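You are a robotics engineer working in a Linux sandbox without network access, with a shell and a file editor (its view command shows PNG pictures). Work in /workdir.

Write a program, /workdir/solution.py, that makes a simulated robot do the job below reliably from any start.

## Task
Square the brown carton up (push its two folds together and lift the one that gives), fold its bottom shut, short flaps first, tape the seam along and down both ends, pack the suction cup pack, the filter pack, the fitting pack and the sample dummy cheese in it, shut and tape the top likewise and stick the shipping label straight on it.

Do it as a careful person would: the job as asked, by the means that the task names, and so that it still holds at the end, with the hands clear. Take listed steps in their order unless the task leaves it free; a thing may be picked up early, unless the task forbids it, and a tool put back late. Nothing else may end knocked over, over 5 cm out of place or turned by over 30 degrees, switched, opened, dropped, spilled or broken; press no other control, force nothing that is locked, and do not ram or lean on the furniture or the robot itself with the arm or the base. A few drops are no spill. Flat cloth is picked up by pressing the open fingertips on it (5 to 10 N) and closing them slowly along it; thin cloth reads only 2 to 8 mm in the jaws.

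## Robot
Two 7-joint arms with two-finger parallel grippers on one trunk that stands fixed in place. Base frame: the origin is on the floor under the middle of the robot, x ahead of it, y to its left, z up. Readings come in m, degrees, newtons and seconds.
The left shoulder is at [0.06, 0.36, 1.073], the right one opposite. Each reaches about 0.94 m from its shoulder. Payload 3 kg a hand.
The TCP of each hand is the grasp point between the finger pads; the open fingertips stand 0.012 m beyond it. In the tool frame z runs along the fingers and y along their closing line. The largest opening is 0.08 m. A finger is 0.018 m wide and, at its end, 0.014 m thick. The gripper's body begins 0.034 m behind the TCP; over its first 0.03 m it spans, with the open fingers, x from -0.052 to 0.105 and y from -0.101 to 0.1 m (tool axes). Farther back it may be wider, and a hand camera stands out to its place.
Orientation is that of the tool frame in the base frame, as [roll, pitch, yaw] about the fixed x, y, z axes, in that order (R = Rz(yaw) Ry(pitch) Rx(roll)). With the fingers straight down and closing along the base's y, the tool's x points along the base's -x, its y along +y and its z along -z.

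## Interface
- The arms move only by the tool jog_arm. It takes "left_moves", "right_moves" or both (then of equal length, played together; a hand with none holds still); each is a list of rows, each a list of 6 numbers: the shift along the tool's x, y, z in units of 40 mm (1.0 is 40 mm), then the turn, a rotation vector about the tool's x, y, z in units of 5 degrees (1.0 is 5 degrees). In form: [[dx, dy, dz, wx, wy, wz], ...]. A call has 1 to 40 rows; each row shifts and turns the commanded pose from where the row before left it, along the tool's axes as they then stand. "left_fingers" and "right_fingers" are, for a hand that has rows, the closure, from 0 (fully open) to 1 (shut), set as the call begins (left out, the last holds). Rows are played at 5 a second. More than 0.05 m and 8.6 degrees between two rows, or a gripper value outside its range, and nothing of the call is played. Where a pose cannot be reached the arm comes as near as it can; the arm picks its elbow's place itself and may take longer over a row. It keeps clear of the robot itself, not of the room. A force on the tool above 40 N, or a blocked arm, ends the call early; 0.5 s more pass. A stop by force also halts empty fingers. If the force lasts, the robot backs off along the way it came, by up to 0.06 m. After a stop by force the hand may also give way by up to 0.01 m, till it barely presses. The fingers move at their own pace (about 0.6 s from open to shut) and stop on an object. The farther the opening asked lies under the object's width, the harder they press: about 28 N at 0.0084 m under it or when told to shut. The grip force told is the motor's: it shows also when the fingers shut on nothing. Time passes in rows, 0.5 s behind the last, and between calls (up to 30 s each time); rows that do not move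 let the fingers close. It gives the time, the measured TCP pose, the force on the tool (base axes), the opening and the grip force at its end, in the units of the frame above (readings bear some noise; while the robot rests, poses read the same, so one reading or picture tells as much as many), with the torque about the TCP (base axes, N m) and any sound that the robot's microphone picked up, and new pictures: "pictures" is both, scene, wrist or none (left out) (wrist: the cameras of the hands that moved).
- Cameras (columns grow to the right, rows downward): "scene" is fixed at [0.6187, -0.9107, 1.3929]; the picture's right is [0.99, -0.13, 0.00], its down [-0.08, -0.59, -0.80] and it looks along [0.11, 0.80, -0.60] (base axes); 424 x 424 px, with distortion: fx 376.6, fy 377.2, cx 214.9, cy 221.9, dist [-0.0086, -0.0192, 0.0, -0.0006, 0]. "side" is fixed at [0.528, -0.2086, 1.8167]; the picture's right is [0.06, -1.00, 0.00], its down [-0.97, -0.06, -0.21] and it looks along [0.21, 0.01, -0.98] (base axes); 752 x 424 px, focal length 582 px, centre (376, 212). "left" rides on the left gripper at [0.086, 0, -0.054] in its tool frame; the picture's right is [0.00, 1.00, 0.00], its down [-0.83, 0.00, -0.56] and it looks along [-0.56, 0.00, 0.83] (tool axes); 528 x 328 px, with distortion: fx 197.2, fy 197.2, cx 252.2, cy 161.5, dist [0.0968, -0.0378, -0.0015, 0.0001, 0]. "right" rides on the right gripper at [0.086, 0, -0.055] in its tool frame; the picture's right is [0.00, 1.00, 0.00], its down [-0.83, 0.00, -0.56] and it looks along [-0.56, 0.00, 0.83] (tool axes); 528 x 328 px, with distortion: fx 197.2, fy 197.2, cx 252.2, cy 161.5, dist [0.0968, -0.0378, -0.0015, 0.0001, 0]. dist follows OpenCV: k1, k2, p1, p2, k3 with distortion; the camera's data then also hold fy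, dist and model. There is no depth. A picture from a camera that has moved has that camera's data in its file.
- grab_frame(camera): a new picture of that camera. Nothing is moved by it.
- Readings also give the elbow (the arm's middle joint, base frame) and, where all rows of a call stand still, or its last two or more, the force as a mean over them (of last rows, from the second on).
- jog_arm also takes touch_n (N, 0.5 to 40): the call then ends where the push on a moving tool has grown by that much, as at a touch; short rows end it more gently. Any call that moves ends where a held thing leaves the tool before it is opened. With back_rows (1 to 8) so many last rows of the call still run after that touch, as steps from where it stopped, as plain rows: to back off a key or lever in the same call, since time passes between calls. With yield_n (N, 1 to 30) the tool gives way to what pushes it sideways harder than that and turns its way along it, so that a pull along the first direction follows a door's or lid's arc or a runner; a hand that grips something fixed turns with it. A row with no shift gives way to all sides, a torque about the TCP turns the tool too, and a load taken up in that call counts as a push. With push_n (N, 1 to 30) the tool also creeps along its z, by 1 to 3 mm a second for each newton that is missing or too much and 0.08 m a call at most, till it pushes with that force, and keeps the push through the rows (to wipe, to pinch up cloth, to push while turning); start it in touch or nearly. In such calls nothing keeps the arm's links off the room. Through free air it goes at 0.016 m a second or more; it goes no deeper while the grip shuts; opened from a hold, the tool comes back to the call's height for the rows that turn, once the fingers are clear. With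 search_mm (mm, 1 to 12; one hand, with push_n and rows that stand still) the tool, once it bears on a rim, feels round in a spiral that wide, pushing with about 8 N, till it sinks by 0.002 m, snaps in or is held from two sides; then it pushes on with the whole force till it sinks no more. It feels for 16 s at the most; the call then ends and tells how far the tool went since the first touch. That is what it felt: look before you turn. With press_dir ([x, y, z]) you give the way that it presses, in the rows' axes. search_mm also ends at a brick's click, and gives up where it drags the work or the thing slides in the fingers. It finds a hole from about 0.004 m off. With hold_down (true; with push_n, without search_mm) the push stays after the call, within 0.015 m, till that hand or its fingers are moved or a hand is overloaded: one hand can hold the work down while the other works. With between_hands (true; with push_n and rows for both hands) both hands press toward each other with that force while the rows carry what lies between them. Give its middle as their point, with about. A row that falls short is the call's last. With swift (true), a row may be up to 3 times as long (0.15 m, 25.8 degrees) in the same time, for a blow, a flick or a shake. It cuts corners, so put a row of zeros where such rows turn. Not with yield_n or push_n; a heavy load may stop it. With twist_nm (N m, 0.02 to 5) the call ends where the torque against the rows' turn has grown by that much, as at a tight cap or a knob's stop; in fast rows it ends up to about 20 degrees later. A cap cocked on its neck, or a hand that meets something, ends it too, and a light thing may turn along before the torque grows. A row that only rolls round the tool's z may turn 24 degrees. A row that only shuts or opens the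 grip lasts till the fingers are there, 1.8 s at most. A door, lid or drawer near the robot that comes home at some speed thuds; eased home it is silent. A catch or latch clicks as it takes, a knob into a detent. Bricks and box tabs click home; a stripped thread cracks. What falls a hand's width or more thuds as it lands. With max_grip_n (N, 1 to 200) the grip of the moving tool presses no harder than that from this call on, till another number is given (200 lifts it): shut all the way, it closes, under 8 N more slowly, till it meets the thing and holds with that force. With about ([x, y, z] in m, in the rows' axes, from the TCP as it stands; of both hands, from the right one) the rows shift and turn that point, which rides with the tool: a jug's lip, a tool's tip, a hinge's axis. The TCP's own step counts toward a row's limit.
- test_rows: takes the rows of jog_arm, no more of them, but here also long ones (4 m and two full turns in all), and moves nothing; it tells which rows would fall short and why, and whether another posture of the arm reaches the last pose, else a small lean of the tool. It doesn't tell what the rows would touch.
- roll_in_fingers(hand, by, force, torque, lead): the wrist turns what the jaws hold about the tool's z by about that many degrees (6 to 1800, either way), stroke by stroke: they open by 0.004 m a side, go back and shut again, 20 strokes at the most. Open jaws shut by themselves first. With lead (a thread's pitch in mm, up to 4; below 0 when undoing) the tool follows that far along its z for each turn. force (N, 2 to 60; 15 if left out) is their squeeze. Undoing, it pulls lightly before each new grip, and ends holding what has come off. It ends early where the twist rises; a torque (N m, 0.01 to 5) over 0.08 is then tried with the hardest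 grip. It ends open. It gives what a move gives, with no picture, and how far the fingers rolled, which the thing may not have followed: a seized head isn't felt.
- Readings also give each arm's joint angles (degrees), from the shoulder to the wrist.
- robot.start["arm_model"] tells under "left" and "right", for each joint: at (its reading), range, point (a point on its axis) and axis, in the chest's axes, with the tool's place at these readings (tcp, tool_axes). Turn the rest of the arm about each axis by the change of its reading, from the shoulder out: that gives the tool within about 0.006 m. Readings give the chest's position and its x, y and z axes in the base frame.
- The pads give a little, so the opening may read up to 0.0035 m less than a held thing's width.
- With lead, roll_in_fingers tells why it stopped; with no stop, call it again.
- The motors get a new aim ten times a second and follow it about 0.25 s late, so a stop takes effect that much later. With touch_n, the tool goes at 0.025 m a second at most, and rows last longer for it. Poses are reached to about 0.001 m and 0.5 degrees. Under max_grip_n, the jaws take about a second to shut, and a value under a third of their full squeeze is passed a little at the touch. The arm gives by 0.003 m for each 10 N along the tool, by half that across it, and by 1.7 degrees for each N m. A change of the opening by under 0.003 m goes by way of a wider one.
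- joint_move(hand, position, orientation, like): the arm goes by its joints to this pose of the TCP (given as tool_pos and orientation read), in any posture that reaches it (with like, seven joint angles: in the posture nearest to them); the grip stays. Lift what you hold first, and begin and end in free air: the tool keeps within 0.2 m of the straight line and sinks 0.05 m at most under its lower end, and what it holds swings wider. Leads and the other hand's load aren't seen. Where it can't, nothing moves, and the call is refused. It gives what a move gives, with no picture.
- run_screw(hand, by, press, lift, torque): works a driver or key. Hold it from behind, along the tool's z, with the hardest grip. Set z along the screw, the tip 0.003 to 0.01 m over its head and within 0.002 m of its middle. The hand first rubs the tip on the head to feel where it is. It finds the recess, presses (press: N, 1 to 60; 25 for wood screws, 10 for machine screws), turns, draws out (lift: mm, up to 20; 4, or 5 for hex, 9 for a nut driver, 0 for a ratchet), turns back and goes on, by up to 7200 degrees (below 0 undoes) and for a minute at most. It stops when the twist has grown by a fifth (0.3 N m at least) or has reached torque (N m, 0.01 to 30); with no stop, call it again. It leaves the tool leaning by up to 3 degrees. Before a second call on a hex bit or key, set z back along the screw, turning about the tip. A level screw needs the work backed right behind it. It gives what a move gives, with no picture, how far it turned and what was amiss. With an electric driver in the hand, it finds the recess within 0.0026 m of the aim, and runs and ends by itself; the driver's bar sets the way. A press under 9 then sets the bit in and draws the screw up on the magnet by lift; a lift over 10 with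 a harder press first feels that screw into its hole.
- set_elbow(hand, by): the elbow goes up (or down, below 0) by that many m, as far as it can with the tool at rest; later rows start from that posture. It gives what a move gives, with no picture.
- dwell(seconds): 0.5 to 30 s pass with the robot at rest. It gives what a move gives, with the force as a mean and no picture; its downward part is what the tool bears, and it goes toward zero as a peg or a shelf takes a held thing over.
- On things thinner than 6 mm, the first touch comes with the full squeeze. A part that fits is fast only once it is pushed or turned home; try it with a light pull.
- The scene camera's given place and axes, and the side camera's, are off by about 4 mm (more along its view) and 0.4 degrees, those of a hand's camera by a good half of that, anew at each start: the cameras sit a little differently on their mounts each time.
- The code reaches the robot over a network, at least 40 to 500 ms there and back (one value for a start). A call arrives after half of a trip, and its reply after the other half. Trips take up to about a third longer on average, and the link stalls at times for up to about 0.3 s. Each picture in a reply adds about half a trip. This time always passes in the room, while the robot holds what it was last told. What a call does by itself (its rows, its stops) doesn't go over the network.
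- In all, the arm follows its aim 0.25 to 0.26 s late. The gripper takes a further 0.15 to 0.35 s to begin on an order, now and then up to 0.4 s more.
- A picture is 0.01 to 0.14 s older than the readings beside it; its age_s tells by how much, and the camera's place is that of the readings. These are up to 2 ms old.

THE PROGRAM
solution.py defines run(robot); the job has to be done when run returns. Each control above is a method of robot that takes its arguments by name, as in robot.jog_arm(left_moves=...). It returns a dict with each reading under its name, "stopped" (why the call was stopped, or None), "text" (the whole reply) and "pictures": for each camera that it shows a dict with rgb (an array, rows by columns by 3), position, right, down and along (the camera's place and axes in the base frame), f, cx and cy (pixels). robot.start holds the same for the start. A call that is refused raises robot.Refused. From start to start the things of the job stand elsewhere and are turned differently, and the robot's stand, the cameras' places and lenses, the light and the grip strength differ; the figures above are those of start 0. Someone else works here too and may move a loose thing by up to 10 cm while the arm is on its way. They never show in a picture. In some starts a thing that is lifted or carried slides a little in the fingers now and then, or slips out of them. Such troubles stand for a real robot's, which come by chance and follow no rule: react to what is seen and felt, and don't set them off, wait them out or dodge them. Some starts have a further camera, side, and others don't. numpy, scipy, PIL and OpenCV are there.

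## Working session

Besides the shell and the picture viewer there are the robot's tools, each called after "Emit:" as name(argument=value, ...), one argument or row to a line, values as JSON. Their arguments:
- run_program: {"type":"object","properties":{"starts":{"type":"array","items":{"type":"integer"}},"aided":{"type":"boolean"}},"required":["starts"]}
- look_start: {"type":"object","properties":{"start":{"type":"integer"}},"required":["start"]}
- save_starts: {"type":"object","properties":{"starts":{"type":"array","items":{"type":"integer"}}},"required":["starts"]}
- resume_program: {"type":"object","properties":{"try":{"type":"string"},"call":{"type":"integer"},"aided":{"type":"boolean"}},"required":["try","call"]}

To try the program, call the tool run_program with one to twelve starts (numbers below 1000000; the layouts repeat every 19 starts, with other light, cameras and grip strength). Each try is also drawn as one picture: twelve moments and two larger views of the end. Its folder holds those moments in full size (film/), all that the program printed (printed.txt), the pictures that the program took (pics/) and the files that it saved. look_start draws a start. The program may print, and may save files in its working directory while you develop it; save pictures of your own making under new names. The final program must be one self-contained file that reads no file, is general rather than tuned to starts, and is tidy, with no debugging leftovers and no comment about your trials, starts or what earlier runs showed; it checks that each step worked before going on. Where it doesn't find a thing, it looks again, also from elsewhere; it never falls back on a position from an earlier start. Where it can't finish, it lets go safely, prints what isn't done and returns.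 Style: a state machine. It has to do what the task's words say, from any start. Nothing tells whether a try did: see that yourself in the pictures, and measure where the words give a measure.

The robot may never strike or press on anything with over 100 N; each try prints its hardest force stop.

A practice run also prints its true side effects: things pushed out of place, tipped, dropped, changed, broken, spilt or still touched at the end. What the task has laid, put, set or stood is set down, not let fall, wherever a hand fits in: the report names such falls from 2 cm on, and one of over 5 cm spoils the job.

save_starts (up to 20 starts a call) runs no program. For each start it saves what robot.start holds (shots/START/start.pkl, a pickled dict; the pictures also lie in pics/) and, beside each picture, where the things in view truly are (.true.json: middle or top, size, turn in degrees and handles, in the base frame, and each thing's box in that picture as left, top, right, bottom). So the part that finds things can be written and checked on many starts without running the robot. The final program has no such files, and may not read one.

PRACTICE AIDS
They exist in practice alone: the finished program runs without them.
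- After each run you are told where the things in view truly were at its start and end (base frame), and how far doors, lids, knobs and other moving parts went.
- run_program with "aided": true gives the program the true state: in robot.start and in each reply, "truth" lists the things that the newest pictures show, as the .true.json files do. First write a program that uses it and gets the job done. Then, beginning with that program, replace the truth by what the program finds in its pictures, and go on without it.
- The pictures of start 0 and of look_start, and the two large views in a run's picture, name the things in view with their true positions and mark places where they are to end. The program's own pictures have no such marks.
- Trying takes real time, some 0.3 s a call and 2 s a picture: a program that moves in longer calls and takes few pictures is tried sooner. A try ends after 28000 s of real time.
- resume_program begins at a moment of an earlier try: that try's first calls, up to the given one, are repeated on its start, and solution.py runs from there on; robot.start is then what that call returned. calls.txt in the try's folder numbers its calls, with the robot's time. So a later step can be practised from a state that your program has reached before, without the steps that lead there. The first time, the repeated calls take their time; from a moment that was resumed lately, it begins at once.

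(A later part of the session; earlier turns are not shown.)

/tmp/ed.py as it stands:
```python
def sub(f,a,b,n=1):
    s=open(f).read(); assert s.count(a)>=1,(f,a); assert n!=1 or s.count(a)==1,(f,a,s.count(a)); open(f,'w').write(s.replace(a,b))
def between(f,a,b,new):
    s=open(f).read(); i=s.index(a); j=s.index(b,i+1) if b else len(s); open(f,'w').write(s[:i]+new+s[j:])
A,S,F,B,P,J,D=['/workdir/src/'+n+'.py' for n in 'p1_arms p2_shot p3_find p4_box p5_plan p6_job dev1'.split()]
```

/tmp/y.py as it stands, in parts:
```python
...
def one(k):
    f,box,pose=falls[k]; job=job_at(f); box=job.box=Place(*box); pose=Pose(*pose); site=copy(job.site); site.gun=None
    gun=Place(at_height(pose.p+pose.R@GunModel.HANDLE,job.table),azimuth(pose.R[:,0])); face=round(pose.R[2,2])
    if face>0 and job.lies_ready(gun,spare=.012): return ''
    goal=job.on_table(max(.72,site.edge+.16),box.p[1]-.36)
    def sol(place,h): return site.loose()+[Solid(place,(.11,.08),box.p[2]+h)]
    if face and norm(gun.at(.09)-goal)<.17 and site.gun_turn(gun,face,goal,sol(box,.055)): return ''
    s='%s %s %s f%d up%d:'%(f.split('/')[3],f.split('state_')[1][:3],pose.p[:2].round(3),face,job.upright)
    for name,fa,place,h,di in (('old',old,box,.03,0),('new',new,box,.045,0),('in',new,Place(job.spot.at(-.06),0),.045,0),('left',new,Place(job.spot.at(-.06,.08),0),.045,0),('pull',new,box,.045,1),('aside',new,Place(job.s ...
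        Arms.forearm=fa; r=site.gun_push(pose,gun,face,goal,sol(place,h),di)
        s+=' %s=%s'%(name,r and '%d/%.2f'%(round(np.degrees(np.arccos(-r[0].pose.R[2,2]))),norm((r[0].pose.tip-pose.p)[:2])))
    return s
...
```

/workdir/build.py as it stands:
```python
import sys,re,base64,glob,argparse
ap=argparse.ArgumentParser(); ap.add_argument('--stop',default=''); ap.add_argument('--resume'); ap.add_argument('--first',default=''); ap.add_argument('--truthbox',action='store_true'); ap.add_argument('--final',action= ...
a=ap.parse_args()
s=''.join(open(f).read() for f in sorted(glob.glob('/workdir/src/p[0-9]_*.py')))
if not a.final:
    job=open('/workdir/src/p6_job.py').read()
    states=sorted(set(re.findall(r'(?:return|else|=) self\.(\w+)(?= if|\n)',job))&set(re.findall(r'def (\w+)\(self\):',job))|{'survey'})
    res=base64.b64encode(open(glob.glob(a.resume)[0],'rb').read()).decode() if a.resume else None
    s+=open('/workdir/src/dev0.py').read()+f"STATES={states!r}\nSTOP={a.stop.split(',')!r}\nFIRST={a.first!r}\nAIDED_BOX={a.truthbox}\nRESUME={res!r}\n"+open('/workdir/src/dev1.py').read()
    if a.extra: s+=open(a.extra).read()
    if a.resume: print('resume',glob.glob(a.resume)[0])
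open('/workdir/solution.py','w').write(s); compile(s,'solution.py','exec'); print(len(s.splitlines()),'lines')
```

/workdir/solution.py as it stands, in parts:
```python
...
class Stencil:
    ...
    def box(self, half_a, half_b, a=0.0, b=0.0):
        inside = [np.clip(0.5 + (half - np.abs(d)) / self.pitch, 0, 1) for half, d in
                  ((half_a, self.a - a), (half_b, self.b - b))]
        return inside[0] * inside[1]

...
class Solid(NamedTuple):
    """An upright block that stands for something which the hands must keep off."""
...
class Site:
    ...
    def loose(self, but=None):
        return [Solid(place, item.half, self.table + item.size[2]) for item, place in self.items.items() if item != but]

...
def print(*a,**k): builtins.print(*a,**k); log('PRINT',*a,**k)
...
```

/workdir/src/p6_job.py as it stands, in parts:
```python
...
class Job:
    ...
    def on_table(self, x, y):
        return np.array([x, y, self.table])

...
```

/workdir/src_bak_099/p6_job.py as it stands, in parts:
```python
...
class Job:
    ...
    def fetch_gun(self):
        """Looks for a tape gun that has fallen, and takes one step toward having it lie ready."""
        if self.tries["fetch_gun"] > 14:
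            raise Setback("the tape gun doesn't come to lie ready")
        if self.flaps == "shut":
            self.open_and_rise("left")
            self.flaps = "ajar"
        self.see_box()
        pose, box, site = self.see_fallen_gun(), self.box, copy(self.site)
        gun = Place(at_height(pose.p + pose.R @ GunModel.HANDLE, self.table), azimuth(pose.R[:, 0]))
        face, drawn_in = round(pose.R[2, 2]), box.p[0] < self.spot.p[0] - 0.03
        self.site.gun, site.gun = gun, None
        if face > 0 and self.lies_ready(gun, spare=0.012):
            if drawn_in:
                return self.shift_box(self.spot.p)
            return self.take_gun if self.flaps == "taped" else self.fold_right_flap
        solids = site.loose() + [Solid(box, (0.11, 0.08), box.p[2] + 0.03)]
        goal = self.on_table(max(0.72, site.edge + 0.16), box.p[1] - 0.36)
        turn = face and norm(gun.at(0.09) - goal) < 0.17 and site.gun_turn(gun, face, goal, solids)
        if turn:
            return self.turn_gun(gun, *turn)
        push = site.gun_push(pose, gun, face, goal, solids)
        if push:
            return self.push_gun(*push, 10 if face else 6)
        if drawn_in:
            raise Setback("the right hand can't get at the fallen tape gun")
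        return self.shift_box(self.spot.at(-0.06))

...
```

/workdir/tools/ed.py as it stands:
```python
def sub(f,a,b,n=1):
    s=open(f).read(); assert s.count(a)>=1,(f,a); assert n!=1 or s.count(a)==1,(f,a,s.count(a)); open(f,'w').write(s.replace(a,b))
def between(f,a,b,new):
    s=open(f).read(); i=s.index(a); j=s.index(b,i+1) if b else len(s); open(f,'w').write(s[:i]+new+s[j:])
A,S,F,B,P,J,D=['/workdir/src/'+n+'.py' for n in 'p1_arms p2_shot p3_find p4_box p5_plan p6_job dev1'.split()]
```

```bash
cd /workdir; grep -v "look right\|travel:" runs/101_start255/log.txt | cut -c1-230 | head -90
```

```text
STATE fetch_gun call 139 t=364 18:32:30 LF 1.1
    box [ 0.6993 -0.2087  0.912 ] yaw 0.6 skew 1.3 score 0.45 ajar 0.16999999999999998 0.018
    box [ 0.6783 -0.2091  0.912 ] yaw 0.6 skew 1.3 score 0.52 ajar 0.16999999999999998 0.11
    fallen gun ('roll', array([ 0.951, -0.198,  0.794]), 'handle', array([ 1.055, -0.163,  0.865]), -161, 0) None
# 153 squeeze:2171 t=399 L[0.677 -0.115 0.873] F[-1.4 1.9 0.0] w0.0796 g0 q[17 50 22 85 46 32 -98] R[0.680 -0.303 0.874] F[0.5 -0.5 -0.3] w0.0801 g0 q[-52 48 53 109 11 45 -107] STOP touch
# 154 shift_box:2113 t=403 L[0.640 -0.025 0.873] F[0.3 0.2 0.5] w0.0796 g0 q[5 39 26 104 52 31 -110] R[0.638 -0.255 0.873] F[0.3 -0.2 -0.9] w0.0801 g0 q[-54 45 57 120 14 36 -106]
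STATE fetch_gun call 155 t=407 18:33:05 LF -0.7
    box [ 0.6448 -0.1396  0.912 ] yaw -1.1 skew 1.3 score 0.54 ajar 0.16999999999999998 0.018
    box [ 0.645  -0.1396  0.912 ] yaw -1.1 skew 1.3 score 0.54 ajar 0.16999999999999998 0.11
    fallen gun ('roll', array([ 0.948, -0.199,  0.793]), 'handle', array([ 1.058, -0.162,  0.854]), -161, 0) None
# 170 push_gun:2122 t=447 R[0.835 -0.223 0.877] F[0.2 0.2 -0.3] w0.0035 g0 q[-13 64 37 58 -24 64 -134]
# 171 push_gun:2123 t=452 R[0.835 -0.222 0.777] F[-1.4 -0.7 0.8] w0.0035 g1 q[-10 74 34 53 -25 58 -136] STOP touch
# 172 push_gun:2125 t=454 R[0.837 -0.222 0.777] F[-2.5 0.3 7.7] w0.0035 g0 q[-10 74 34 53 -25 58 -136]
# 173 push_gun:2127 t=463 R[0.834 -0.452 0.756] F[-1.0 3.6 4.9] w0.0031 g0 q[-24 78 32 47 -22 64 -154]
# 174 push_gun:2127 t=472 R[0.644 -0.553 0.756] F[4.3 0.9 4.6] w0.0029 g0 q[-53 50 34 106 -24 38 -159]
# 175 push_gun:2127 t=477 R[0.520 -0.600 0.752] F[0.8 -1.3 -0.1] w0.0036 g0 q[-68 40 35 126 -25 30 -166]
# 176 push_gun:2128 t=478 R[0.521 -0.599 0.842] F[0.1 0.3 -0.1] w0.0036 g0 q[-77 29 46 129 -16 39 -170]
STATE fetch_gun call 176 t=478 18:33:44 LF -0.1
    box [ 0.6448 -0.1392  0.912 ] yaw -0.8 skew 1.3 score 0.55 ajar 0.16999999999999998 0.018
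    box [ 0.6448 -0.139   0.912 ] yaw -0.8 skew 1.3 score 0.55 ajar 0.16999999999999998 0.11
    fallen gun ('roll', array([ 0.964, -0.208,  0.793]), 'handle', array([ 1.017, -0.159,  0.902]), -137, 0) None
# 190 push_gun:2122 t=513 R[0.881 -0.303 0.877] F[-0.6 -1.6 0.5] w0.0044 g0 q[-140 -76 118 63 57 52 -12]
# 191 push_gun:2123 t=518 R[0.886 -0.298 0.813] F[-1.0 0.8 -0.7] w0.0044 g0 q[-143 -82 121 59 60 47 -11] STOP stopped in row 18 (right hand): the arm was blocked (forearm on something outside); the commanded pose is now the measur
PRINT fetch_gun: stopped in row 18 (right hand): the arm was blocked (forearm on something outside); the commanded pose is now the measured one
# 192 open_and_rise:1385 t=519 R[0.886 -0.298 0.813] F[0.5 -0.3 0.1] w0.0241 g0 q[-143 -82 121 59 59 47 -11]
# 193 open_and_rise:1387 t=521 R[0.872 -0.292 0.864] F[-0.2 -0.4 -0.3] w0.0241 g0 q[-138 -75 118 67 59 49 -14]
# 195 _by_joints:276 t=530 R[0.663 -0.601 1.081] F[-0.2 0.4 -0.1] w0.0241 g0 q[-12 28 -10 76 -1 90 -22]
# 196 open_and_rise:1385 t=531 L[0.663 0.240 1.081] F[0.0 -0.3 0.3] w0.0796 g0 q[11 21 -1 86 3 88 10]
STATE fetch_gun call 196 t=531 18:34:09 LF 0.3
    box [ 0.6372 -0.1262  0.912 ] yaw 3.2 skew 1.3 score 0.55 ajar 0.16999999999999998 0.018
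    box [ 0.6368 -0.1262  0.912 ] yaw 3.2 skew 1.3 score 0.55 ajar 0.16999999999999998 0.11
    fallen gun ('roll', array([ 0.969, -0.208,  0.793]), 'handle', array([ 1.025, -0.16 ,  0.902]), -140, 0) None
# 210 push_gun:2122 t=562 R[0.881 -0.298 0.875] F[-0.1 -0.7 -0.5] w0.0044 g0 q[15 57 -14 66 -2 40 11]
# 211 push_gun:2123 t=566 R[0.890 -0.294 0.825] F[0.5 -0.5 0.0] w0.0044 g0 q[14 64 -14 61 -2 36 12] STOP stopped in row 16 (right hand): the arm was blocked (forearm on something outside); the commanded pose is now the measured on
PRINT fetch_gun: stopped in row 16 (right hand): the arm was blocked (forearm on something outside); the commanded pose is now the measured one
# 212 open_and_rise:1385 t=568 R[0.890 -0.295 0.824] F[-0.4 -0.2 -0.1] w0.0241 g0 q[14 65 -14 60 -2 37 12]
# 213 open_and_rise:1387 t=570 R[0.876 -0.288 0.875] F[-0.7 -0.3 -0.8] w0.0241 g0 q[16 56 -14 70 -3 37 12]
# 215 open_and_rise:1385 t=575 L[0.663 0.240 1.081] F[-0.9 0.2 -0.8] w0.0796 g0 q[11 21 -1 86 3 88 10]
STATE fetch_gun call 215 t=575 18:34:40 LF -0.8
    box [ 0.6388 -0.1222  0.912 ] yaw 4.6 skew 1.3 score 0.55 ajar 0.16999999999999998 0.018
    box [ 0.6388 -0.1222  0.912 ] yaw 4.6 skew 1.3 score 0.55 ajar 0.16999999999999998 0.11
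    fallen gun ('roll', array([ 0.967, -0.209,  0.794]), 'handle', array([ 1.027, -0.159,  0.899]), -140, 0) None
# 229 push_gun:2122 t=606 R[0.876 -0.299 0.876] F[0.1 -0.4 -0.4] w0.0035 g0 q[20 57 -21 69 6 39 7]
# 230 push_gun:2123 t=610 R[0.885 -0.297 0.807] F[0.2 -0.3 0.3] w0.0035 g0 q[18 66 -20 63 7 34 8] STOP stopped in row 19 (right hand): the arm was blocked (forearm on something outside); the commanded pose is now the measured one
PRINT fetch_gun: stopped in row 19 (right hand): the arm was blocked (forearm on something outside); the commanded pose is now the measured one
# 231 open_and_rise:1385 t=612 R[0.885 -0.297 0.807] F[0.3 0.4 -0.1] w0.0236 g0 q[18 66 -20 62 6 35 8]
# 232 open_and_rise:1387 t=614 R[0.870 -0.291 0.856] F[0.7 -0.3 -0.2] w0.0236 g0 q[21 58 -21 71 6 35 8]
# 234 open_and_rise:1385 t=620 L[0.663 0.241 1.081] F[0.1 -0.6 -0.5] w0.0796 g0 q[11 21 -1 86 3 88 10]
STATE fetch_gun call 234 t=620 18:35:08 LF -0.5
    box [ 0.6426 -0.1408  0.912 ] yaw 5.1 skew 1.3 score 0.46 ajar 0.16999999999999998 0.018
    box [ 0.6374 -0.0976  0.912 ] yaw 4.9 skew 1.3 score 0.57 ajar 0.16999999999999998 0.11
    fallen gun ('roll', array([ 0.965, -0.208,  0.793]), 'handle', array([ 1.019, -0.158,  0.902]), -138, 0) None
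# 248 push_gun:2122 t=652 R[0.881 -0.300 0.878] F[1.2 -1.0 0.0] w0.0050 g0 q[23 59 -26 66 12 41 4]
# 249 push_gun:2123 t=657 R[0.884 -0.300 0.782] F[-0.6 -0.5 1.3] w0.0050 g0 q[20 70 -24 59 12 36 6] STOP touch
# 250 push_gun:2125 t=659 R[0.884 -0.300 0.781] F[-2.1 -1.3 5.4] w0.0045 g0 q[20 71 -24 59 12 36 6]
# 251 push_gun:2127 t=668 R[0.880 -0.533 0.757] F[-3.7 2.6 5.6] w0.0052 g0 q[-1 75 -18 53 13 34 -13]
# 252 push_gun:2127 t=676 R[0.667 -0.637 0.758] F[5.8 2.1 5.6] w0.0051 g1 q[-17 46 -5 112 14 1 -34]
# 253 push_gun:2127 t=678 R[0.631 -0.654 0.759] F[0.5 -0.3 0.1] w0.0048 g0 q[-22 43 -3 117 14 -1 -37]
# 254 push_gun:2128 t=680 R[0.632 -0.653 0.849] F[0.5 -0.6 0.0] w0.0048 g0 q[-18 30 -8 122 12 7 -35]
STATE fetch_gun call 254 t=680 18:35:36 LF -0.2
    box [ 0.6344 -0.082   0.912 ] yaw 6.8 skew 1.3 score 0.57 ajar 0.16999999999999998 0.018
    box [ 0.6344 -0.082   0.912 ] yaw 6.8 skew 1.3 score 0.57 ajar 0.16999999999999998 0.11
    fallen gun ('roll', array([ 0.97 , -0.204,  0.793]), 'handle', array([ 1.012, -0.146,  0.903]), -126, 0) None
# 269 push_gun:2122 t=715 R[0.902 -0.311 0.877] F[0.3 -0.7 -0.4] w0.0030 g0 q[22 61 -25 67 1 31 12]
# 270 push_gun:2123 t=719 R[0.901 -0.309 0.783] F[0.8 0.4 0.4] w0.0029 g0 q[20 72 -24 60 1 27 16] STOP touch
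# 271 push_gun:2125 t=722 R[0.901 -0.309 0.781] F[-1.2 0.2 5.0] w0.0032 g0 q[20 72 -24 60 1 26 16]
# 272 push_gun:2127 t=730 R[0.901 -0.539 0.759] F[-4.2 2.8 4.6] w0.0035 g1 q[-4 78 -15 50 2 23 -5]
# 273 push_gun:2127 t=739 R[0.703 -0.644 0.759] F[5.4 3.0 7.4] w0.0034 g1 q[-18 51 -7 107 -3 -10 -17]
# 274 push_gun:2127 t=741 R[0.661 -0.664 0.759] F[3.0 1.0 3.7] w0.0033 g0 q[-22 48 -6 114 -6 -13 -19]
# 275 push_gun:2128 t=743 R[0.660 -0.664 0.846] F[0.2 -0.3 -0.8] w0.0033 g0 q[-22 35 -5 120 -7 -6 -19]
STATE fetch_gun call 275 t=743 18:36:04 LF -0.5
    box [ 0.6348 -0.0816  0.912 ] yaw 6.8 skew 1.3 score 0.58 ajar 0.16999999999999998 0.018
    box [ 0.6348 -0.0816  0.912 ] yaw 6.8 skew 1.3 score 0.58 ajar 0.16999999999999998 0.11
    fallen gun ('roll', array([ 0.976, -0.203,  0.794]), 'handle', array([ 0.998, -0.144,  0.909]), -111, 0) None
PRINT fetch_gun: the right hand can't get at the fallen tape gun
# 288 open_and_rise:1385 t=768 R[0.683 -0.579 1.083] F[-0.1 0.0 -0.1] w0.0801 g0 q[-20 31 2 71 -6 92 -17]
# 290 open_and_rise:1385 t=772 L[0.662 0.283 1.081] F[-0.4 -0.1 0.8] w0.0796 g0 q[8 20 -2 88 2 87 6]
PRINT Not done: shut and tape its bottom; pack the suction cup pack; pack the filter pack; pack the fitting pack; pack the sample dummy cheese; shut and tape its top; stick the label on; put the tape gun back
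END t=772 calls 290
```

```bash
cd /workdir; cp src_bak_100/p5_plan.py src/p5_plan.py; diff -r src src_bak_100; python3 build.py; echo; sed -e 's/sol(place,h),di)/sol(place,h))/' -e "s/,('pull',new,box,.045,1),('aside',new,Place(job.spot.at(-.06,-.15),0),.045,1)//" -e 's/at(-.06,.08)/at(-.06,.07)/' /tmp/y.py > /tmp/y2.py; time timeout 280 python3 - < /tmp/y2.py
```

```text
2535 lines

065_start129 335 [ 0.865 -0.305] f-1 up1: old=12/0.02 new=12/0.02 in=12/0.02 left=12/0.02
067_start144 152 [ 0.896 -0.306] f-1 up0: old=22/0.02 new=12/0.03 in=44/0.01 left=22/0.01
073_start180 095 [ 0.965 -0.387] f-1 up0: old=44/0.02 new=44/0.02 in=44/0.02 left=44/0.02
073_start180 114 [ 0.963 -0.387] f-1 up0: old=44/0.02 new=44/0.02 in=44/0.02 left=44/0.02
073_start180 129 [ 0.963 -0.388] f-1 up0: old=44/0.02 new=44/0.02 in=44/0.02 left=44/0.02
073_start180 144 [ 0.963 -0.388] f-1 up0: old=44/0.02 new=44/0.02 in=44/0.02 left=44/0.02
073_start180 158 [ 0.963 -0.388] f-1 up0: old=44/0.02 new=44/0.02 in=44/0.02 left=44/0.02
080_start196 165 [ 0.718 -0.319] f1 up0: old=32/0.01 new=32/0.01 in=None left=22/0.02
081_start201 346 [ 0.831 -0.336] f-1 up1: old=12/0.02 new=12/0.02 in=0/0.01 left=0/0.01
095_start227 271 [ 0.77  -0.407] f1 up1: old=0/0.01 new=0/0.01 in=0/0.01 left=0/0.01
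095_start229 170 [ 0.759 -0.303] f1 up0: old=0/0.01 new=0/0.01 in=None left=0/0.01
095_start232 152 [ 0.891 -0.397] f0 up0: old=12/0.01 new=12/0.01 in=12/0.01 left=12/0.01
095_start232 171 [ 0.913 -0.475] f0 up0: old=32/0.02 new=32/0.02 in=32/0.02 left=32/0.02
095_start232 189 [ 0.894 -0.564] f-1 up0: old=32/0.02 new=32/0.02 in=32/0.02 left=32/0.02
095_start232 417 [ 0.783 -0.386] f1 up1: old=0/0.01 new=0/0.01 in=0/0.01 left=0/0.01
099_start251 117 [ 0.811 -0.326] f1 up0: old=22/0.02 new=22/0.02 in=0/0.01 left=0/0.01
099_start251 241 [ 0.94 -0.39] f-1 up0: old=32/0.02 new=32/0.02 in=32/0.02 left=32/0.02
099_start252 332 [ 0.82  -0.351] f0 up1: old=0/0.00 new=0/0.00 in=0/0.00 left=0/0.00
099_start252 353 [ 0.832 -0.381] f0 up1: old=0/0.00 new=0/0.00 in=0/0.00 left=0/0.00
099_start252 371 [ 0.816 -0.405] f-1 up1: old=0/0.01 new=0/0.01 in=0/0.01 left=0/0.01
099_start255 139 [ 0.95  -0.195] f0 up0: old=44/0.01 new=None in=0/0.12 left=0/0.12
099_start255 158 [ 0.965 -0.2  ] f0 up0: old=None new=None in=12/0.10 left=12/0.14
099_start255 174 [ 0.961 -0.201] f0 up0: old=None new=None in=12/0.11 left=12/0.14
099_start255 188 [ 0.96 -0.2 ] f0 up0: old=None new=None in=12/0.11 left=12/0.14
real	0m49.803s
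user	1m32.721s
sys	0m0.246s
```

```bash
cd /workdir; cp src_bak_099/p6_job.py src/p6_job.py; python3 - <<'E'
exec(open('/tmp/ed.py').read())
sub(J,"solids = site.loose() + [Solid(box, (0.11, 0.08), box.p[2] + 0.03)]\n        goal = self.on_table(max(0.72","solids = site.loose() + [Solid(box, (0.11, 0.08), box.p[2] + 0.045)]\n        goal = self.on_table(max(0.72")
E
diff -r src src_bak_099; awk 'length>120' src/p*.py; python3 build.py --final; echo; python3 - < /tmp/lint.py; cp solution.py solution_102.py; cp -r src src_bak_102; diff solution.py solution_096.py; grep -n "open(\|pickle\|truth\|imwrite\|print(" solution.py; python3 -c "import solution; print('ok')"
```

```text
diff -r src/p1_arms.py src_bak_099/p1_arms.py
146,150c146,147
<         """Points from the wrist, which lies beside the hand's axis, toward the shoulder. The forearm is above them."""
<         z = poses.R[..., 2]
<         back = self.shoulder[hand] - poses.p
<         back -= z * np.sum(back * z, axis=-1, keepdims=True)
<         wrists = poses.p - self.HAND_LENGTH * z + self.WRIST_OFFSET * back / np.linalg.norm(back, axis=-1)[:, None]
---
>         """Points from the wrist toward the shoulder, above which the forearm lies."""
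>         wrists = poses.p - self.HAND_LENGTH * poses.R[..., 2]
diff -r src/p6_job.py src_bak_099/p6_job.py
893c893
<         solids = site.loose() + [Solid(box, (0.11, 0.08), box.p[2] + 0.045)]
---
>         solids = site.loose() + [Solid(box, (0.11, 0.08), box.p[2] + 0.03)]
2364 lines

noattr Item find_tumbled
unused glimpsed shot
unused glimpsed points
noattr Cheese upright
noattr Cheese pattern
noattr Pack upright
noattr Pack upright
115d114
<     ELBOW_SWING = np.array([-0.72, 0, 1, 0, -0.44, 0, 0.24])
146,150c145,146
<         """Points from the wrist, which lies beside the hand's axis, toward the shoulder. The forearm is above them."""
<         z = poses.R[..., 2]
<         back = self.shoulder[hand] - poses.p
<         back -= z * np.sum(back * z, axis=-1, keepdims=True)
<         wrists = poses.p - self.HAND_LENGTH * z + self.WRIST_OFFSET * back / np.linalg.norm(back, axis=-1)[:, None]
---
>         """Points from the wrist toward the shoulder, above which the forearm lies."""
>         wrists = poses.p - self.HAND_LENGTH * poses.R[..., 2]
266,273c262
<         self._by_joints(hand, pose, [first, 25, 0, 95, 0, 55, self._roll(hand, pose)])
< 
<     def swing_elbow(self, hand, angle):
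<         """Swings the elbow of a resting arm out to this angle, while its hand stays."""
<         q = self.joints(hand)
<         self._by_joints(hand, self.aim[hand], q + (angle - q[2]) * self.ELBOW_SWING)
< 
<     def _by_joints(self, hand, pose, like):
---
>         like = [float(first), 25.0, 0.0, 95.0, 0.0, 55.0, float(self._roll(hand, pose))]
275,276c264,265
<         position, orientation, like = ([float(v) for v in values] for values in (pose.p, orientation, like))
<         self._take(self.robot.joint_move(hand=hand, position=position, orientation=orientation, like=like))
---
>         self._take(self.robot.joint_move(hand=hand, position=[float(v) for v in pose.p],
>                                          orientation=[float(v) for v in orientation], like=like))
1798,1799d1786
<         # The right elbow has to pass the left wrist, so it is swung out and the hand comes in slowly from the side.
<         arms.swing_elbow("right", 16)
1800a1788
>         # The right elbow needs time to make way for the left wrist, so the hand comes in slowly from the side.
2092c2080
<         solids = site.loose() + [Solid(box, (0.11, 0.08), box.p[2] + 0.045)]
---
>         solids = site.loose() + [Solid(box, (0.11, 0.08), box.p[2] + 0.03)]
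816:def footprint(place, a, b, pitch=0.01):
949:            points = np.vstack([footprint(box, (-0.11, 0.11), (-0.15, 0.15)),
950:                                footprint(box, (-0.12, 0.08), (0.15, 0.2)),
951:                                footprint(box, (-0.11, 0.11), (-0.2, -0.15)),
952:                                footprint(box, (0.11, 0.17), (-0.06, 0.08))]) + 0.03 * Z
961:            points = np.vstack([footprint(sheet, *self.SHEET),
962:                                footprint(sheet, (-0.23, -0.18), (-0.1, 0.1)) + 0.045 * Z,
963:                                footprint(sheet, (-0.31, -0.23), (-0.025, 0.025)) + 0.045 * Z,
964:                                footprint(sheet, (0.18, 0.225), (-0.05, 0.05)),
965:                                footprint(sheet, (0.18, 0.275), (-0.1, 0.1)) + 0.035 * Z])
983:            swept = sum(self.crowding(footprint(place, *self.SHEET, 0.015), 0.012) for place in places)
1057:            rims = spots[:, None] + footprint(Place(0 * X, place.yaw + turn), *item.spans, 0.025)
1093:        under = np.vstack([footprint(place, *item.spans) for place in places]) + LIFT * Z
1100:        rim = footprint(place, *item.spans, 0.012)
1134:            if kept[0].gap(footprint(self.items[other], *other.spans)).min() < -0.005:
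1335:                print(f"{state.__name__}: {setback}")
1337:        print("Not done: " + "; ".join(self.undone) if self.undone else "The job is done.")
1361:                    print(f"while letting go: {setback}")
1554:                  if min(solid.gap(footprint(place, *item.spans)).min() for solid in zone) < -0.004]
2203:            rim = footprint(place, *item.spans) + item.aside * place.along
ok
```

Emit:
run_program(
  starts=[258,260,261,262,263,264,265,266,267,268,269,270],
)

```text
start 258: the program ran to its end; ended at 1074 s after 410 calls; force stops 0; side effects: none; picture: runs/102_start258/film.png
truly, at the start (base frame, m): brown carton middle [0.686, -0.232, 0.742], turned -72.0 degrees; suction cup pack middle [0.781, 0.138, 0.758], turned 78.0 degrees; brown carton inside top [0.646, -0.245, 0.818], turned -72.0 degrees; filter pack middle [0.713, -0.043, 0.76], turned 80.0 degrees; fitting pack middle [0.865, -0.016, 0.754], turned 12.0 degrees; sample dummy cheese middle [0.652, 0.159, 0.758], turned -41.0 degrees; shipping label middle [0.89, 0.094, 0.815], turned -93.0 degrees; brown carton left bottom flap middle [0.599, -0.23, 0.748], turned to 0.0 degrees (shut 90.0, open 0.0); brown carton front bottom flap middle [0.604, -0.26, 0.742], turned to 0.0 degrees (shut 90.0, open 0.0); brown carton back bottom flap middle [0.652, -0.402, 0.751], turned to 0.0 degrees (shut 90.0, open 0.0); brown carton left wall middle [0.677, -0.204, 0.748], turned to 2.0 degrees (shut 90.0, open 0.0); brown carton right bottom flap middle [0.665, -0.429, 0.744], turned to -0.0 degrees (shut 90.0, open 0.0); brown carton back wall middle [0.734, -0.374, 0.751], turned to 178.0 degrees (shut 90.0, open 0.0); brown carton left top flap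 middle [0.755, -0.177, 0.748], turned to 0.0 degrees (shut 90.0, open 0.0); brown carton front top flap middle [0.768, -0.205, 0.742], turned to 0.0 degrees (shut 90.0, open 0.0); brown carton back top flap middle [0.816, -0.347, 0.751], turned to 0.0 degrees (shut 90.0, open 0.0)
truly, at the end (base frame, m): brown carton middle [0.701, -0.289, 0.79], turned 179.0 degrees; suction cup pack middle [0.75, -0.209, 0.765], turned -2.0 degrees; brown carton inside top [0.703, -0.212, 0.748], turned 179.0 degrees; filter pack middle [0.664, -0.208, 0.767], turned -2.0 degrees; fitting pack middle [0.661, -0.211, 0.801], turned 180.0 degrees; sample dummy cheese middle [0.74, -0.212, 0.801], turned -72.0 degrees; shipping label middle [0.695, -0.237, 0.84], turned -91.0 degrees; blue tape gun middle [0.77, -0.611, 0.769], turned -11.0 degrees; label feeder middle [0.916, 0.093, 0.777], turned -93.0 degrees; brown carton front top flap middle [0.702, -0.25, 0.838], turned to 90.1 degrees (shut 90.0, open 0.0); brown carton back top flap middle [0.699, -0.173, 0.838], turned to 90.0 degrees (shut 90.0, open 0.0); brown carton back wall middle [0.7, -0.135, 0.79], turned to 91.9 degrees (shut 90.0, open 0.0)
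truly, parts that move: brown carton left bottom flap turns from 90 (shut) to 0 (open) degrees: 0 at the start, -4.7 to 109.8 on the way, 89.7 at the end; brown carton front bottom flap turns from 90 (shut) to 0 (open) degrees: 0 at the start, -105.9 to 90.3 on the way, 90 at the end; brown carton back bottom flap turns from 90 (shut) to 0 (open) degrees: 0 at the start, -109.5 to 90.3 on the way, 90 at the end; brown carton left wall turns from 90 (shut) to 0 (open) degrees: 2 at the start, 2 to 135 on the way, 88.1 at the end; brown carton right bottom flap turns from 90 (shut) to 0 (open) degrees: -0 at the start, -2 to 110 on the way, 89.7 at the end; brown carton back wall turns from 90 (shut) to 0 (open) degrees: 178 at the start, 45 to 178 on the way, 91.9 at the end; brown carton left top flap turns from 90 (shut) to 0 (open) degrees: 0 at the start, 0 to 97.8 on the way, 89.7 at the end; brown carton front top flap turns from 90 (shut) to 0 (open) degrees: 0 at the start, -109.2 to 90.3 on the way, 90.1 at the end
return_gun: stopped in row 1 (right hand): the held thing left the tool; the commanded pose is now the measured one
The job is done.

start 260: the program ran to its end; ended at 942 s after 400 calls; force stops 0; side effects: none; picture: runs/102_start260/film.png
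truly, at the start (base frame, m): brown carton middle [0.671, -0.153, 0.742], turned -91.0 degrees; suction cup pack middle [0.651, 0.006, 0.758], turned 170.0 degrees; brown carton inside top [0.629, -0.152, 0.818], turned -91.0 degrees; filter pack middle [0.663, 0.101, 0.76], turned 3.0 degrees; fitting pack middle [0.707, 0.178, 0.754], turned -33.0 degrees; sample dummy cheese middle [0.82, 0.076, 0.758], turned 52.0 degrees; shipping label middle [0.898, 0.204, 0.815], turned -73.0 degrees; brown carton back bottom flap middle [0.581, -0.301, 0.751], turned to 0.0 degrees (shut 90.0, open 0.0); brown carton right bottom flap middle [0.584, -0.331, 0.744], turned to -0.0 degrees (shut 90.0, open 0.0); brown carton back wall middle [0.667, -0.303, 0.751], turned to 178.0 degrees (shut 90.0, open 0.0); brown carton front bottom flap middle [0.585, -0.151, 0.742], turned to 0.0 degrees (shut 90.0, open 0.0); brown carton left bottom flap middle [0.589, -0.121, 0.748], turned to 0.0 degrees (shut 90.0, open 0.0); brown carton right wall middle [0.667, -0.333, 0.744], turned to 2.0 degrees (shut 90.0, open 0.0); brown carton left wall middle [0.672, -0.123, 0.748], turned to 2.0 degrees (shut 90.0, open 0.0); brown carton back top flap middle [0.754, -0.305, 0.751], turned to 0.0 degrees (shut 90.0, open 0.0); brown carton right top flap middle [0.749, -0.335, 0.744], turned to -0.0 degrees (shut 90.0, open 0.0)
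truly, at the end (base frame, m): brown carton middle [0.699, -0.289, 0.79], turned 179.0 degrees; suction cup pack middle [0.746, -0.209, 0.765], turned 179.0 degrees; brown carton inside top [0.7, -0.212, 0.748], turned 179.0 degrees; filter pack middle [0.663, -0.21, 0.767], turned 178.0 degrees; fitting pack middle [0.656, -0.211, 0.801], turned -2.0 degrees; sample dummy cheese middle [0.735, -0.213, 0.801], turned 93.0 degrees; shipping label middle [0.69, -0.241, 0.84], turned -91.0 degrees; blue tape gun middle [0.83, -0.552, 0.769], turned -4.0 degrees; label feeder middle [0.923, 0.212, 0.777], turned -73.0 degrees; small round dummy cheese middle [0.718, -0.882, 0.771], turned -69.0 degrees; brown carton front top flap middle [0.7, -0.251, 0.838], turned to 90.1 degrees (shut 90.0, open 0.0); brown carton back top flap middle [0.695, -0.173, 0.838], turned to 90.1 degrees (shut 90.0, open 0.0); brown carton back wall middle [0.696, -0.135, 0.79], turned to 92.5 degrees (shut 90.0, open 0.0); small round dummy cheese middle [0.801, -0.882, 0.771], turned 153.0 degrees
truly, parts that move: brown carton back bottom flap turns from 90 (shut) to 0 (open) degrees: 0 at the start, -109.5 to 90.3 on the way, 90 at the end; brown carton right bottom flap turns from 90 (shut) to 0 (open) degrees: -0 at the start, -1.7 to 111.6 on the way, 89.7 at the end; brown carton back wall turns from 90 (shut) to 0 (open) degrees: 178 at the start, 45 to 178 on the way, 92.5 at the end; brown carton front bottom flap turns from 90 (shut) to 0 (open) degrees: 0 at the start, -108.3 to 90.3 on the way, 90 at the end; brown carton left bottom flap turns from 90 (shut) to 0 (open) degrees: 0 at the start, -5.7 to 107 on the way, 89.7 at the end; brown carton right wall turns from 90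 (shut) to 0 (open) degrees: 2 at the start, 2 to 135 on the way, 87.5 at the end; brown carton left wall turns from 90 (shut) to 0 (open) degrees: 2 at the start, 2 to 135 on the way, 87.5 at the end; brown carton back top flap turns from 90 (shut) to 0 (open) degrees: 0 at the start, -109.8 to 90.3 on the way, 90.1 at the end
pack: stopped in row 5 (left hand): the held thing left the tool; the commanded pose is now the measured one
The job is done.

start 261: the program ran to its end; ended at 882 s after 371 calls; force stops 0; side effects: none; picture: runs/102_start261/film.png
truly, at the start (base frame, m): brown carton middle [0.771, -0.292, 0.742], turned -80.0 degrees; suction cup pack middle [0.606, 0.098, 0.758], turned 118.0 degrees; brown carton inside top [0.73, -0.299, 0.818], turned -80.0 degrees; filter pack middle [0.666, -0.034, 0.76], turned 58.0 degrees; fitting pack middle [0.809, -0.08, 0.754], turned -12.0 degrees; sample dummy cheese middle [0.725, 0.052, 0.758], turned 159.0 degrees; shipping label middle [0.916, 0.072, 0.815], turned -99.0 degrees; brown carton left bottom flap middle [0.685, -0.277, 0.748], turned to 0.0 degrees (shut 90.0, open 0.0); brown carton front bottom flap middle [0.686, -0.307, 0.742], turned to 0.0 degrees (shut 90.0, open 0.0); brown carton back bottom flap middle [0.713, -0.454, 0.751], turned to 0.0 degrees (shut 90.0, open 0.0); brown carton right bottom flap middle [0.722, -0.483, 0.744], turned to -0.0 degrees (shut 90.0, open 0.0); brown carton left wall middle [0.766, -0.262, 0.748], turned to 2.0 degrees (shut 90.0, open 0.0)
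truly, at the end (base frame, m): brown carton middle [0.706, -0.289, 0.79], turned 179.0 degrees; suction cup pack middle [0.756, -0.213, 0.765], turned -2.0 degrees; brown carton inside top [0.707, -0.212, 0.748], turned 179.0 degrees; filter pack middle [0.67, -0.209, 0.767], turned -2.0 degrees; fitting pack middle [0.663, -0.212, 0.801], turned -1.0 degrees; sample dummy cheese middle [0.746, -0.212, 0.801], turned 158.0 degrees; shipping label middle [0.698, -0.242, 0.84], turned -92.0 degrees; blue tape gun middle [0.858, -0.646, 0.769], turned -9.0 degrees; brown carton front top flap middle [0.706, -0.251, 0.838], turned to 90.1 degrees (shut 90.0, open 0.0); label feeder middle [0.942, 0.068, 0.777], turned -99.0 degrees; brown carton back top flap middle [0.704, -0.173, 0.838], turned to 90.0 degrees (shut 90.0, open 0.0); brown carton back wall middle [0.704, -0.135, 0.79], turned to 91.9 degrees (shut 90.0, open 0.0)
truly, parts that move: brown carton left bottom flap turns from 90 (shut) to 0 (open) degrees: 0 at the start, -4.5 to 109 on the way, 89.7 at the end; brown carton front bottom flap turns from 90 (shut) to 0 (open) degrees: 0 at the start, -110.2 to 90.3 on the way, 90 at the end; brown carton back bottom flap turns from 90 (shut) to 0 (open) degrees: 0 at the start, -107.7 to 90.3 on the way, 90 at the end; brown carton right bottom flap turns from 90 (shut) to 0 (open) degrees: -0 at the start, -1.2 to 108.6 on the way, 89.7 at the end; brown carton left wall turns from 90 (shut) to 0 (open) degrees: 2 at the start, 2 to 135 on the way, 88.1 at the end; brown carton back wall turns from 90 (shut) to 0 (open) degrees: 178 at the start, 45 to 178 on the way, 91.9 at the end; brown carton back top flap turns from 90 (shut) to 0 (open) degrees: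 0 at the start, -107.9 to 90.3 on the way, 90 at the end; brown carton left top flap turns from 90 (shut) to 0 (open) degrees: 0 at the start, 0 to 98.8 on the way, 89.8 at the end
The job is done.

start 262: the program ran to its end; ended at 921 s after 375 calls; force stops 0; side effects: none; picture: runs/102_start262/film.png
truly, at the start (base frame, m): brown carton middle [0.764, -0.225, 0.742], turned -88.0 degrees; suction cup pack middle [0.646, -0.059, 0.758], turned 93.0 degrees; brown carton inside top [0.721, -0.226, 0.818], turned -88.0 degrees; filter pack middle [0.608, 0.171, 0.76], turned -109.0 degrees; fitting pack middle [0.691, 0.106, 0.754], turned -179.0 degrees; sample dummy cheese middle [0.827, 0.176, 0.758], turned -112.0 degrees; shipping label middle [0.902, 0.055, 0.815], turned -105.0 degrees; brown carton back bottom flap middle [0.683, -0.378, 0.751], turned to 0.0 degrees (shut 90.0, open 0.0); brown carton right bottom flap middle [0.688, -0.408, 0.744], turned to -0.0 degrees (shut 90.0, open 0.0); brown carton front bottom flap middle [0.677, -0.228, 0.742], turned to 0.0 degrees (shut 90.0, open 0.0); brown carton back wall middle [0.77, -0.375, 0.751], turned to 178.0 degrees (shut 90.0, open 0.0); brown carton left bottom flap middle [0.68, -0.198, 0.748], turned to 0.0 degrees (shut 90.0, open 0.0); brown carton right wall middle [0.771, -0.405, 0.744], turned to 2.0 degrees (shut 90.0, open 0.0); brown carton left wall middle [0.762, -0.195, 0.748], turned to 2.0 degrees (shut 90.0, open 0.0); brown carton back top flap middle [0.856, -0.371, 0.751], turned to 0.0 degrees (shut 90.0, open 0.0); brown carton right top flap middle [0.853, -0.401, 0.744], turned to -0.0 degrees (shut 90.0, open 0.0)
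truly, at the end (base frame, m): brown carton middle [0.707, -0.287, 0.79], turned 179.0 degrees; suction cup pack middle [0.757, -0.208, 0.765], turned 180.0 degrees; brown carton inside top [0.708, -0.211, 0.748], turned 179.0 degrees; filter pack middle [0.666, -0.21, 0.767], turned 0.0 degrees; fitting pack middle [0.666, -0.21, 0.801], turned -1.0 degrees; sample dummy cheese middle [0.746, -0.211, 0.801], turned -150.0 degrees; shipping label middle [0.697, -0.242, 0.84], turned -91.0 degrees; blue tape gun middle [0.795, -0.565, 0.769], turned -1.0 degrees; brown carton front top flap middle [0.707, -0.249, 0.838], turned to 90.1 degrees (shut 90.0, open 0.0); label feeder middle [0.927, 0.048, 0.777], turned -105.0 degrees; brown carton back top flap middle [0.705, -0.172, 0.838], turned to 90.0 degrees (shut 90.0, open 0.0); brown carton back wall middle [0.705, -0.134, 0.79], turned to 91.4 degrees (shut 90.0, open 0.0)
truly, parts that move: brown carton back bottom flap turns from 90 (shut) to 0 (open) degrees: 0 at the start, -109 to 90.3 on the way, 90 at the end; brown carton right bottom flap turns from 90 (shut) to 0 (open) degrees: -0 at the start, -0.3 to 109 on the way, 89.7 at the end; brown carton front bottom flap turns from 90 (shut) to 0 (open) degrees: 0 at the start, -108.1 to 90.3 on the way, 90 at the end; brown carton back wall turns from 90 (shut) to 0 (open) degrees: 178 at the start, 45 to 178 on the way, 91.4 at the end; brown carton left bottom flap turns from 90 (shut) to 0 (open) degrees: 0 at the start, -5.4 to 111.1 on the way, 89.7 at the end; brown carton right wall turns from 90 (shut) to 0 (open) degrees: 2 at the start, 2 to 135 on the way, 88.6 at the end; brown carton left wall turns from 90 (shut) to 0 (open) degrees: 2 at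 the start, 2 to 135 on the way, 88.6 at the end; brown carton back top flap turns from 90 (shut) to 0 (open) degrees: 0 at the start, -107.9 to 90.3 on the way, 90 at the end
The job is done.

start 263: the program ran to its end; ended at 1171 s after 463 calls; force stops 0; side effects: none; picture: runs/102_start263/film.png
truly, at the start (base frame, m): brown carton middle [0.738, -0.222, 0.742], turned -118.0 degrees; suction cup pack middle [0.695, 0.247, 0.758], turned -66.0 degrees; brown carton inside top [0.7, -0.203, 0.818], turned -118.0 degrees; filter pack middle [0.811, -0.056, 0.76], turned -48.0 degrees; fitting pack middle [0.693, -0.029, 0.754], turned 65.0 degrees; sample dummy cheese middle [0.776, 0.063, 0.758], turned -62.0 degrees; shipping label middle [0.869, 0.128, 0.815], turned -101.0 degrees; brown carton back bottom flap middle [0.592, -0.315, 0.751], turned to 0.0 degrees (shut 90.0, open 0.0); brown carton right bottom flap middle [0.581, -0.343, 0.744], turned to -0.0 degrees (shut 90.0, open 0.0); brown carton front bottom flap middle [0.661, -0.182, 0.742], turned to 0.0 degrees (shut 90.0, open 0.0); brown carton back wall middle [0.668, -0.355, 0.751], turned to 178.0 degrees (shut 90.0, open 0.0); brown carton left bottom flap middle [0.679, -0.157, 0.748], turned to 0.0 degrees (shut 90.0, open 0.0); brown carton left wall middle [0.752, -0.196, 0.748], turned to 2.0 degrees (shut 90.0, open 0.0); brown carton back top flap middle [0.745, -0.395, 0.751], turned to 0.0 degrees (shut 90.0, open 0.0)
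truly, at the end (base frame, m): brown carton middle [0.702, -0.287, 0.79], turned 180.0 degrees; suction cup pack middle [0.748, -0.209, 0.765], turned -180.0 degrees; brown carton inside top [0.702, -0.21, 0.748], turned 180.0 degrees; filter pack middle [0.661, -0.209, 0.767], turned 180.0 degrees; fitting pack middle [0.659, -0.209, 0.801], turned -1.0 degrees; sample dummy cheese middle [0.738, -0.211, 0.801], turned -100.0 degrees; shipping label middle [0.693, -0.239, 0.84], turned -91.0 degrees; blue tape gun middle [0.744, -0.679, 0.769], turned 23.0 degrees; label feeder middle [0.894, 0.123, 0.777], turned -101.0 degrees; brown carton back top flap middle [0.697, -0.171, 0.838], turned to 90.0 degrees (shut 90.0, open 0.0); brown carton back wall middle [0.697, -0.133, 0.79], turned to 92.0 degrees (shut 90.0, open 0.0); brown carton front top flap middle [0.702, -0.249, 0.838], turned to 90.1 degrees (shut 90.0, open 0.0)
truly, parts that move: brown carton back bottom flap turns from 90 (shut) to 0 (open) degrees: 0 at the start, -108.8 to 90.3 on the way, 90 at the end; brown carton right bottom flap turns from 90 (shut) to 0 (open) degrees: -0 at the start, -1.3 to 111.3 on the way, 89.7 at the end; brown carton front bottom flap turns from 90 (shut) to 0 (open) degrees: 0 at the start, -107.9 to 90.3 on the way, 90 at the end; brown carton back wall turns from 90 (shut) to 0 (open) degrees: 178 at the start, 45 to 178 on the way, 92 at the end; brown carton left bottom flap turns from 90 (shut) to 0 (open) degrees: 0 at the start, -5.2 to 106.8 on the way, 89.7 at the end; brown carton left wall turns from 90 (shut) to 0 (open) degrees: 2 at the start, 2 to 135 on the way, 88 at the end; brown carton back top flap turns from 90 (shut) to 0 (open) degrees: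 0 at the start, -107.6 to 90.3 on the way, 90 at the end; brown carton left top flap turns from 90 (shut) to 0 (open) degrees: 0 at the start, 0 to 96.1 on the way, 89.8 at the end
clear_room: the left hand's jaws read 0.000 m instead of 0.042 m
clear_room: stopped in row 3 (left hand): the held thing left the tool; the commanded pose is now the measured one
clear_room: stopped in row 4 (right hand): the held thing left the tool; the commanded pose is now the measured one
The job is done.

start 264: the program ran to its end; ended at 954 s after 377 calls; force stops 0; side effects: none; picture: runs/102_start264/film.png
truly, at the start (base frame, m): brown carton middle [0.681, -0.142, 0.742], turned -52.0 degrees; suction cup pack middle [0.679, 0.108, 0.758], turned -149.0 degrees; brown carton inside top [0.648, -0.168, 0.818], turned -52.0 degrees; filter pack middle [0.581, 0.072, 0.76], turned -57.0 degrees; fitting pack middle [0.727, 0.279, 0.754], turned 126.0 degrees; sample dummy cheese middle [0.794, 0.072, 0.758], turned -120.0 degrees; shipping label middle [0.921, 0.101, 0.815], turned -82.0 degrees; brown carton back bottom flap middle [0.705, -0.314, 0.751], turned to 0.0 degrees (shut 90.0, open 0.0); brown carton front bottom flap middle [0.613, -0.195, 0.742], turned to 0.0 degrees (shut 90.0, open 0.0); brown carton left bottom flap middle [0.598, -0.169, 0.748], turned to 0.0 degrees (shut 90.0, open 0.0); brown carton back wall middle [0.773, -0.261, 0.751], turned to 178.0 degrees (shut 90.0, open 0.0); brown carton left wall middle [0.663, -0.119, 0.748], turned to 2.0 degrees (shut 90.0, open 0.0); brown carton back top flap middle [0.841, -0.208, 0.751], turned to 0.0 degrees (shut 90.0, open 0.0); blue tape gun middle [0.81, -0.512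, 0.769], turned 30.0 degrees; brown carton left top flap middle [0.728, -0.068, 0.748], turned to 0.0 degrees (shut 90.0, open 0.0); brown carton front top flap middle [0.75, -0.09, 0.742], turned to 0.0 degrees (shut 90.0, open 0.0)
truly, at the end (base frame, m): brown carton middle [0.699, -0.287, 0.79], turned 178.0 degrees; suction cup pack middle [0.749, -0.214, 0.765], turned 178.0 degrees; brown carton inside top [0.702, -0.21, 0.748], turned 178.0 degrees; filter pack middle [0.661, -0.204, 0.767], turned -1.0 degrees; fitting pack middle [0.658, -0.208, 0.801], turned 178.0 degrees; sample dummy cheese middle [0.741, -0.21, 0.801], turned -69.0 degrees; shipping label middle [0.692, -0.237, 0.84], turned -92.0 degrees; blue tape gun middle [0.805, -0.511, 0.769], turned 31.0 degrees; label feeder middle [0.946, 0.104, 0.777], turned -82.0 degrees; small round dummy cheese middle [0.718, -0.882, 0.771], turned -69.0 degrees; brown carton front top flap middle [0.701, -0.249, 0.838], turned to 90.1 degrees (shut 90.0, open 0.0); brown carton back top flap middle [0.699, -0.171, 0.838], turned to 90.0 degrees (shut 90.0, open 0.0); brown carton back wall middle [0.7, -0.133, 0.79], turned to 91.9 degrees (shut 90.0, open 0.0); small round dummy cheese middle [0.801, -0.882, 0.771], turned 153.0 degrees
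truly, parts that move: brown carton back bottom flap turns from 90 (shut) to 0 (open) degrees: 0 at the start, -111.6 to 90.3 on the way, 90 at the end; brown carton front bottom flap turns from 90 (shut) to 0 (open) degrees: 0 at the start, -106.7 to 90.3 on the way, 90 at the end; brown carton left bottom flap turns from 90 (shut) to 0 (open) degrees: 0 at the start, -6.1 to 106.9 on the way, 89.7 at the end; brown carton back wall turns from 90 (shut) to 0 (open) degrees: 178 at the start, 45 to 178 on the way, 91.9 at the end; brown carton left wall turns from 90 (shut) to 0 (open) degrees: 2 at the start, 2 to 135 on the way, 88.1 at the end; brown carton back top flap turns from 90 (shut) to 0 (open) degrees: 0 at the start, -108.8 to 90.3 on the way, 90 at the end; brown carton left top flap turns from 90 (shut) to 0 (open) degrees: 0 at the start, 0 to 99.3 on the way, 89.8 at the end; brown carton front top flap turns from 90 (shut) to 0 (open) degrees: 0 at the start, -108.4 to 90.3 on the way, 90.1 at the end
return_gun: a pose was out of reach
The job is done.

start 265: the program ran to its end; ended at 893 s after 374 calls; force stops 0; side effects: none; picture: runs/102_start265/film.png
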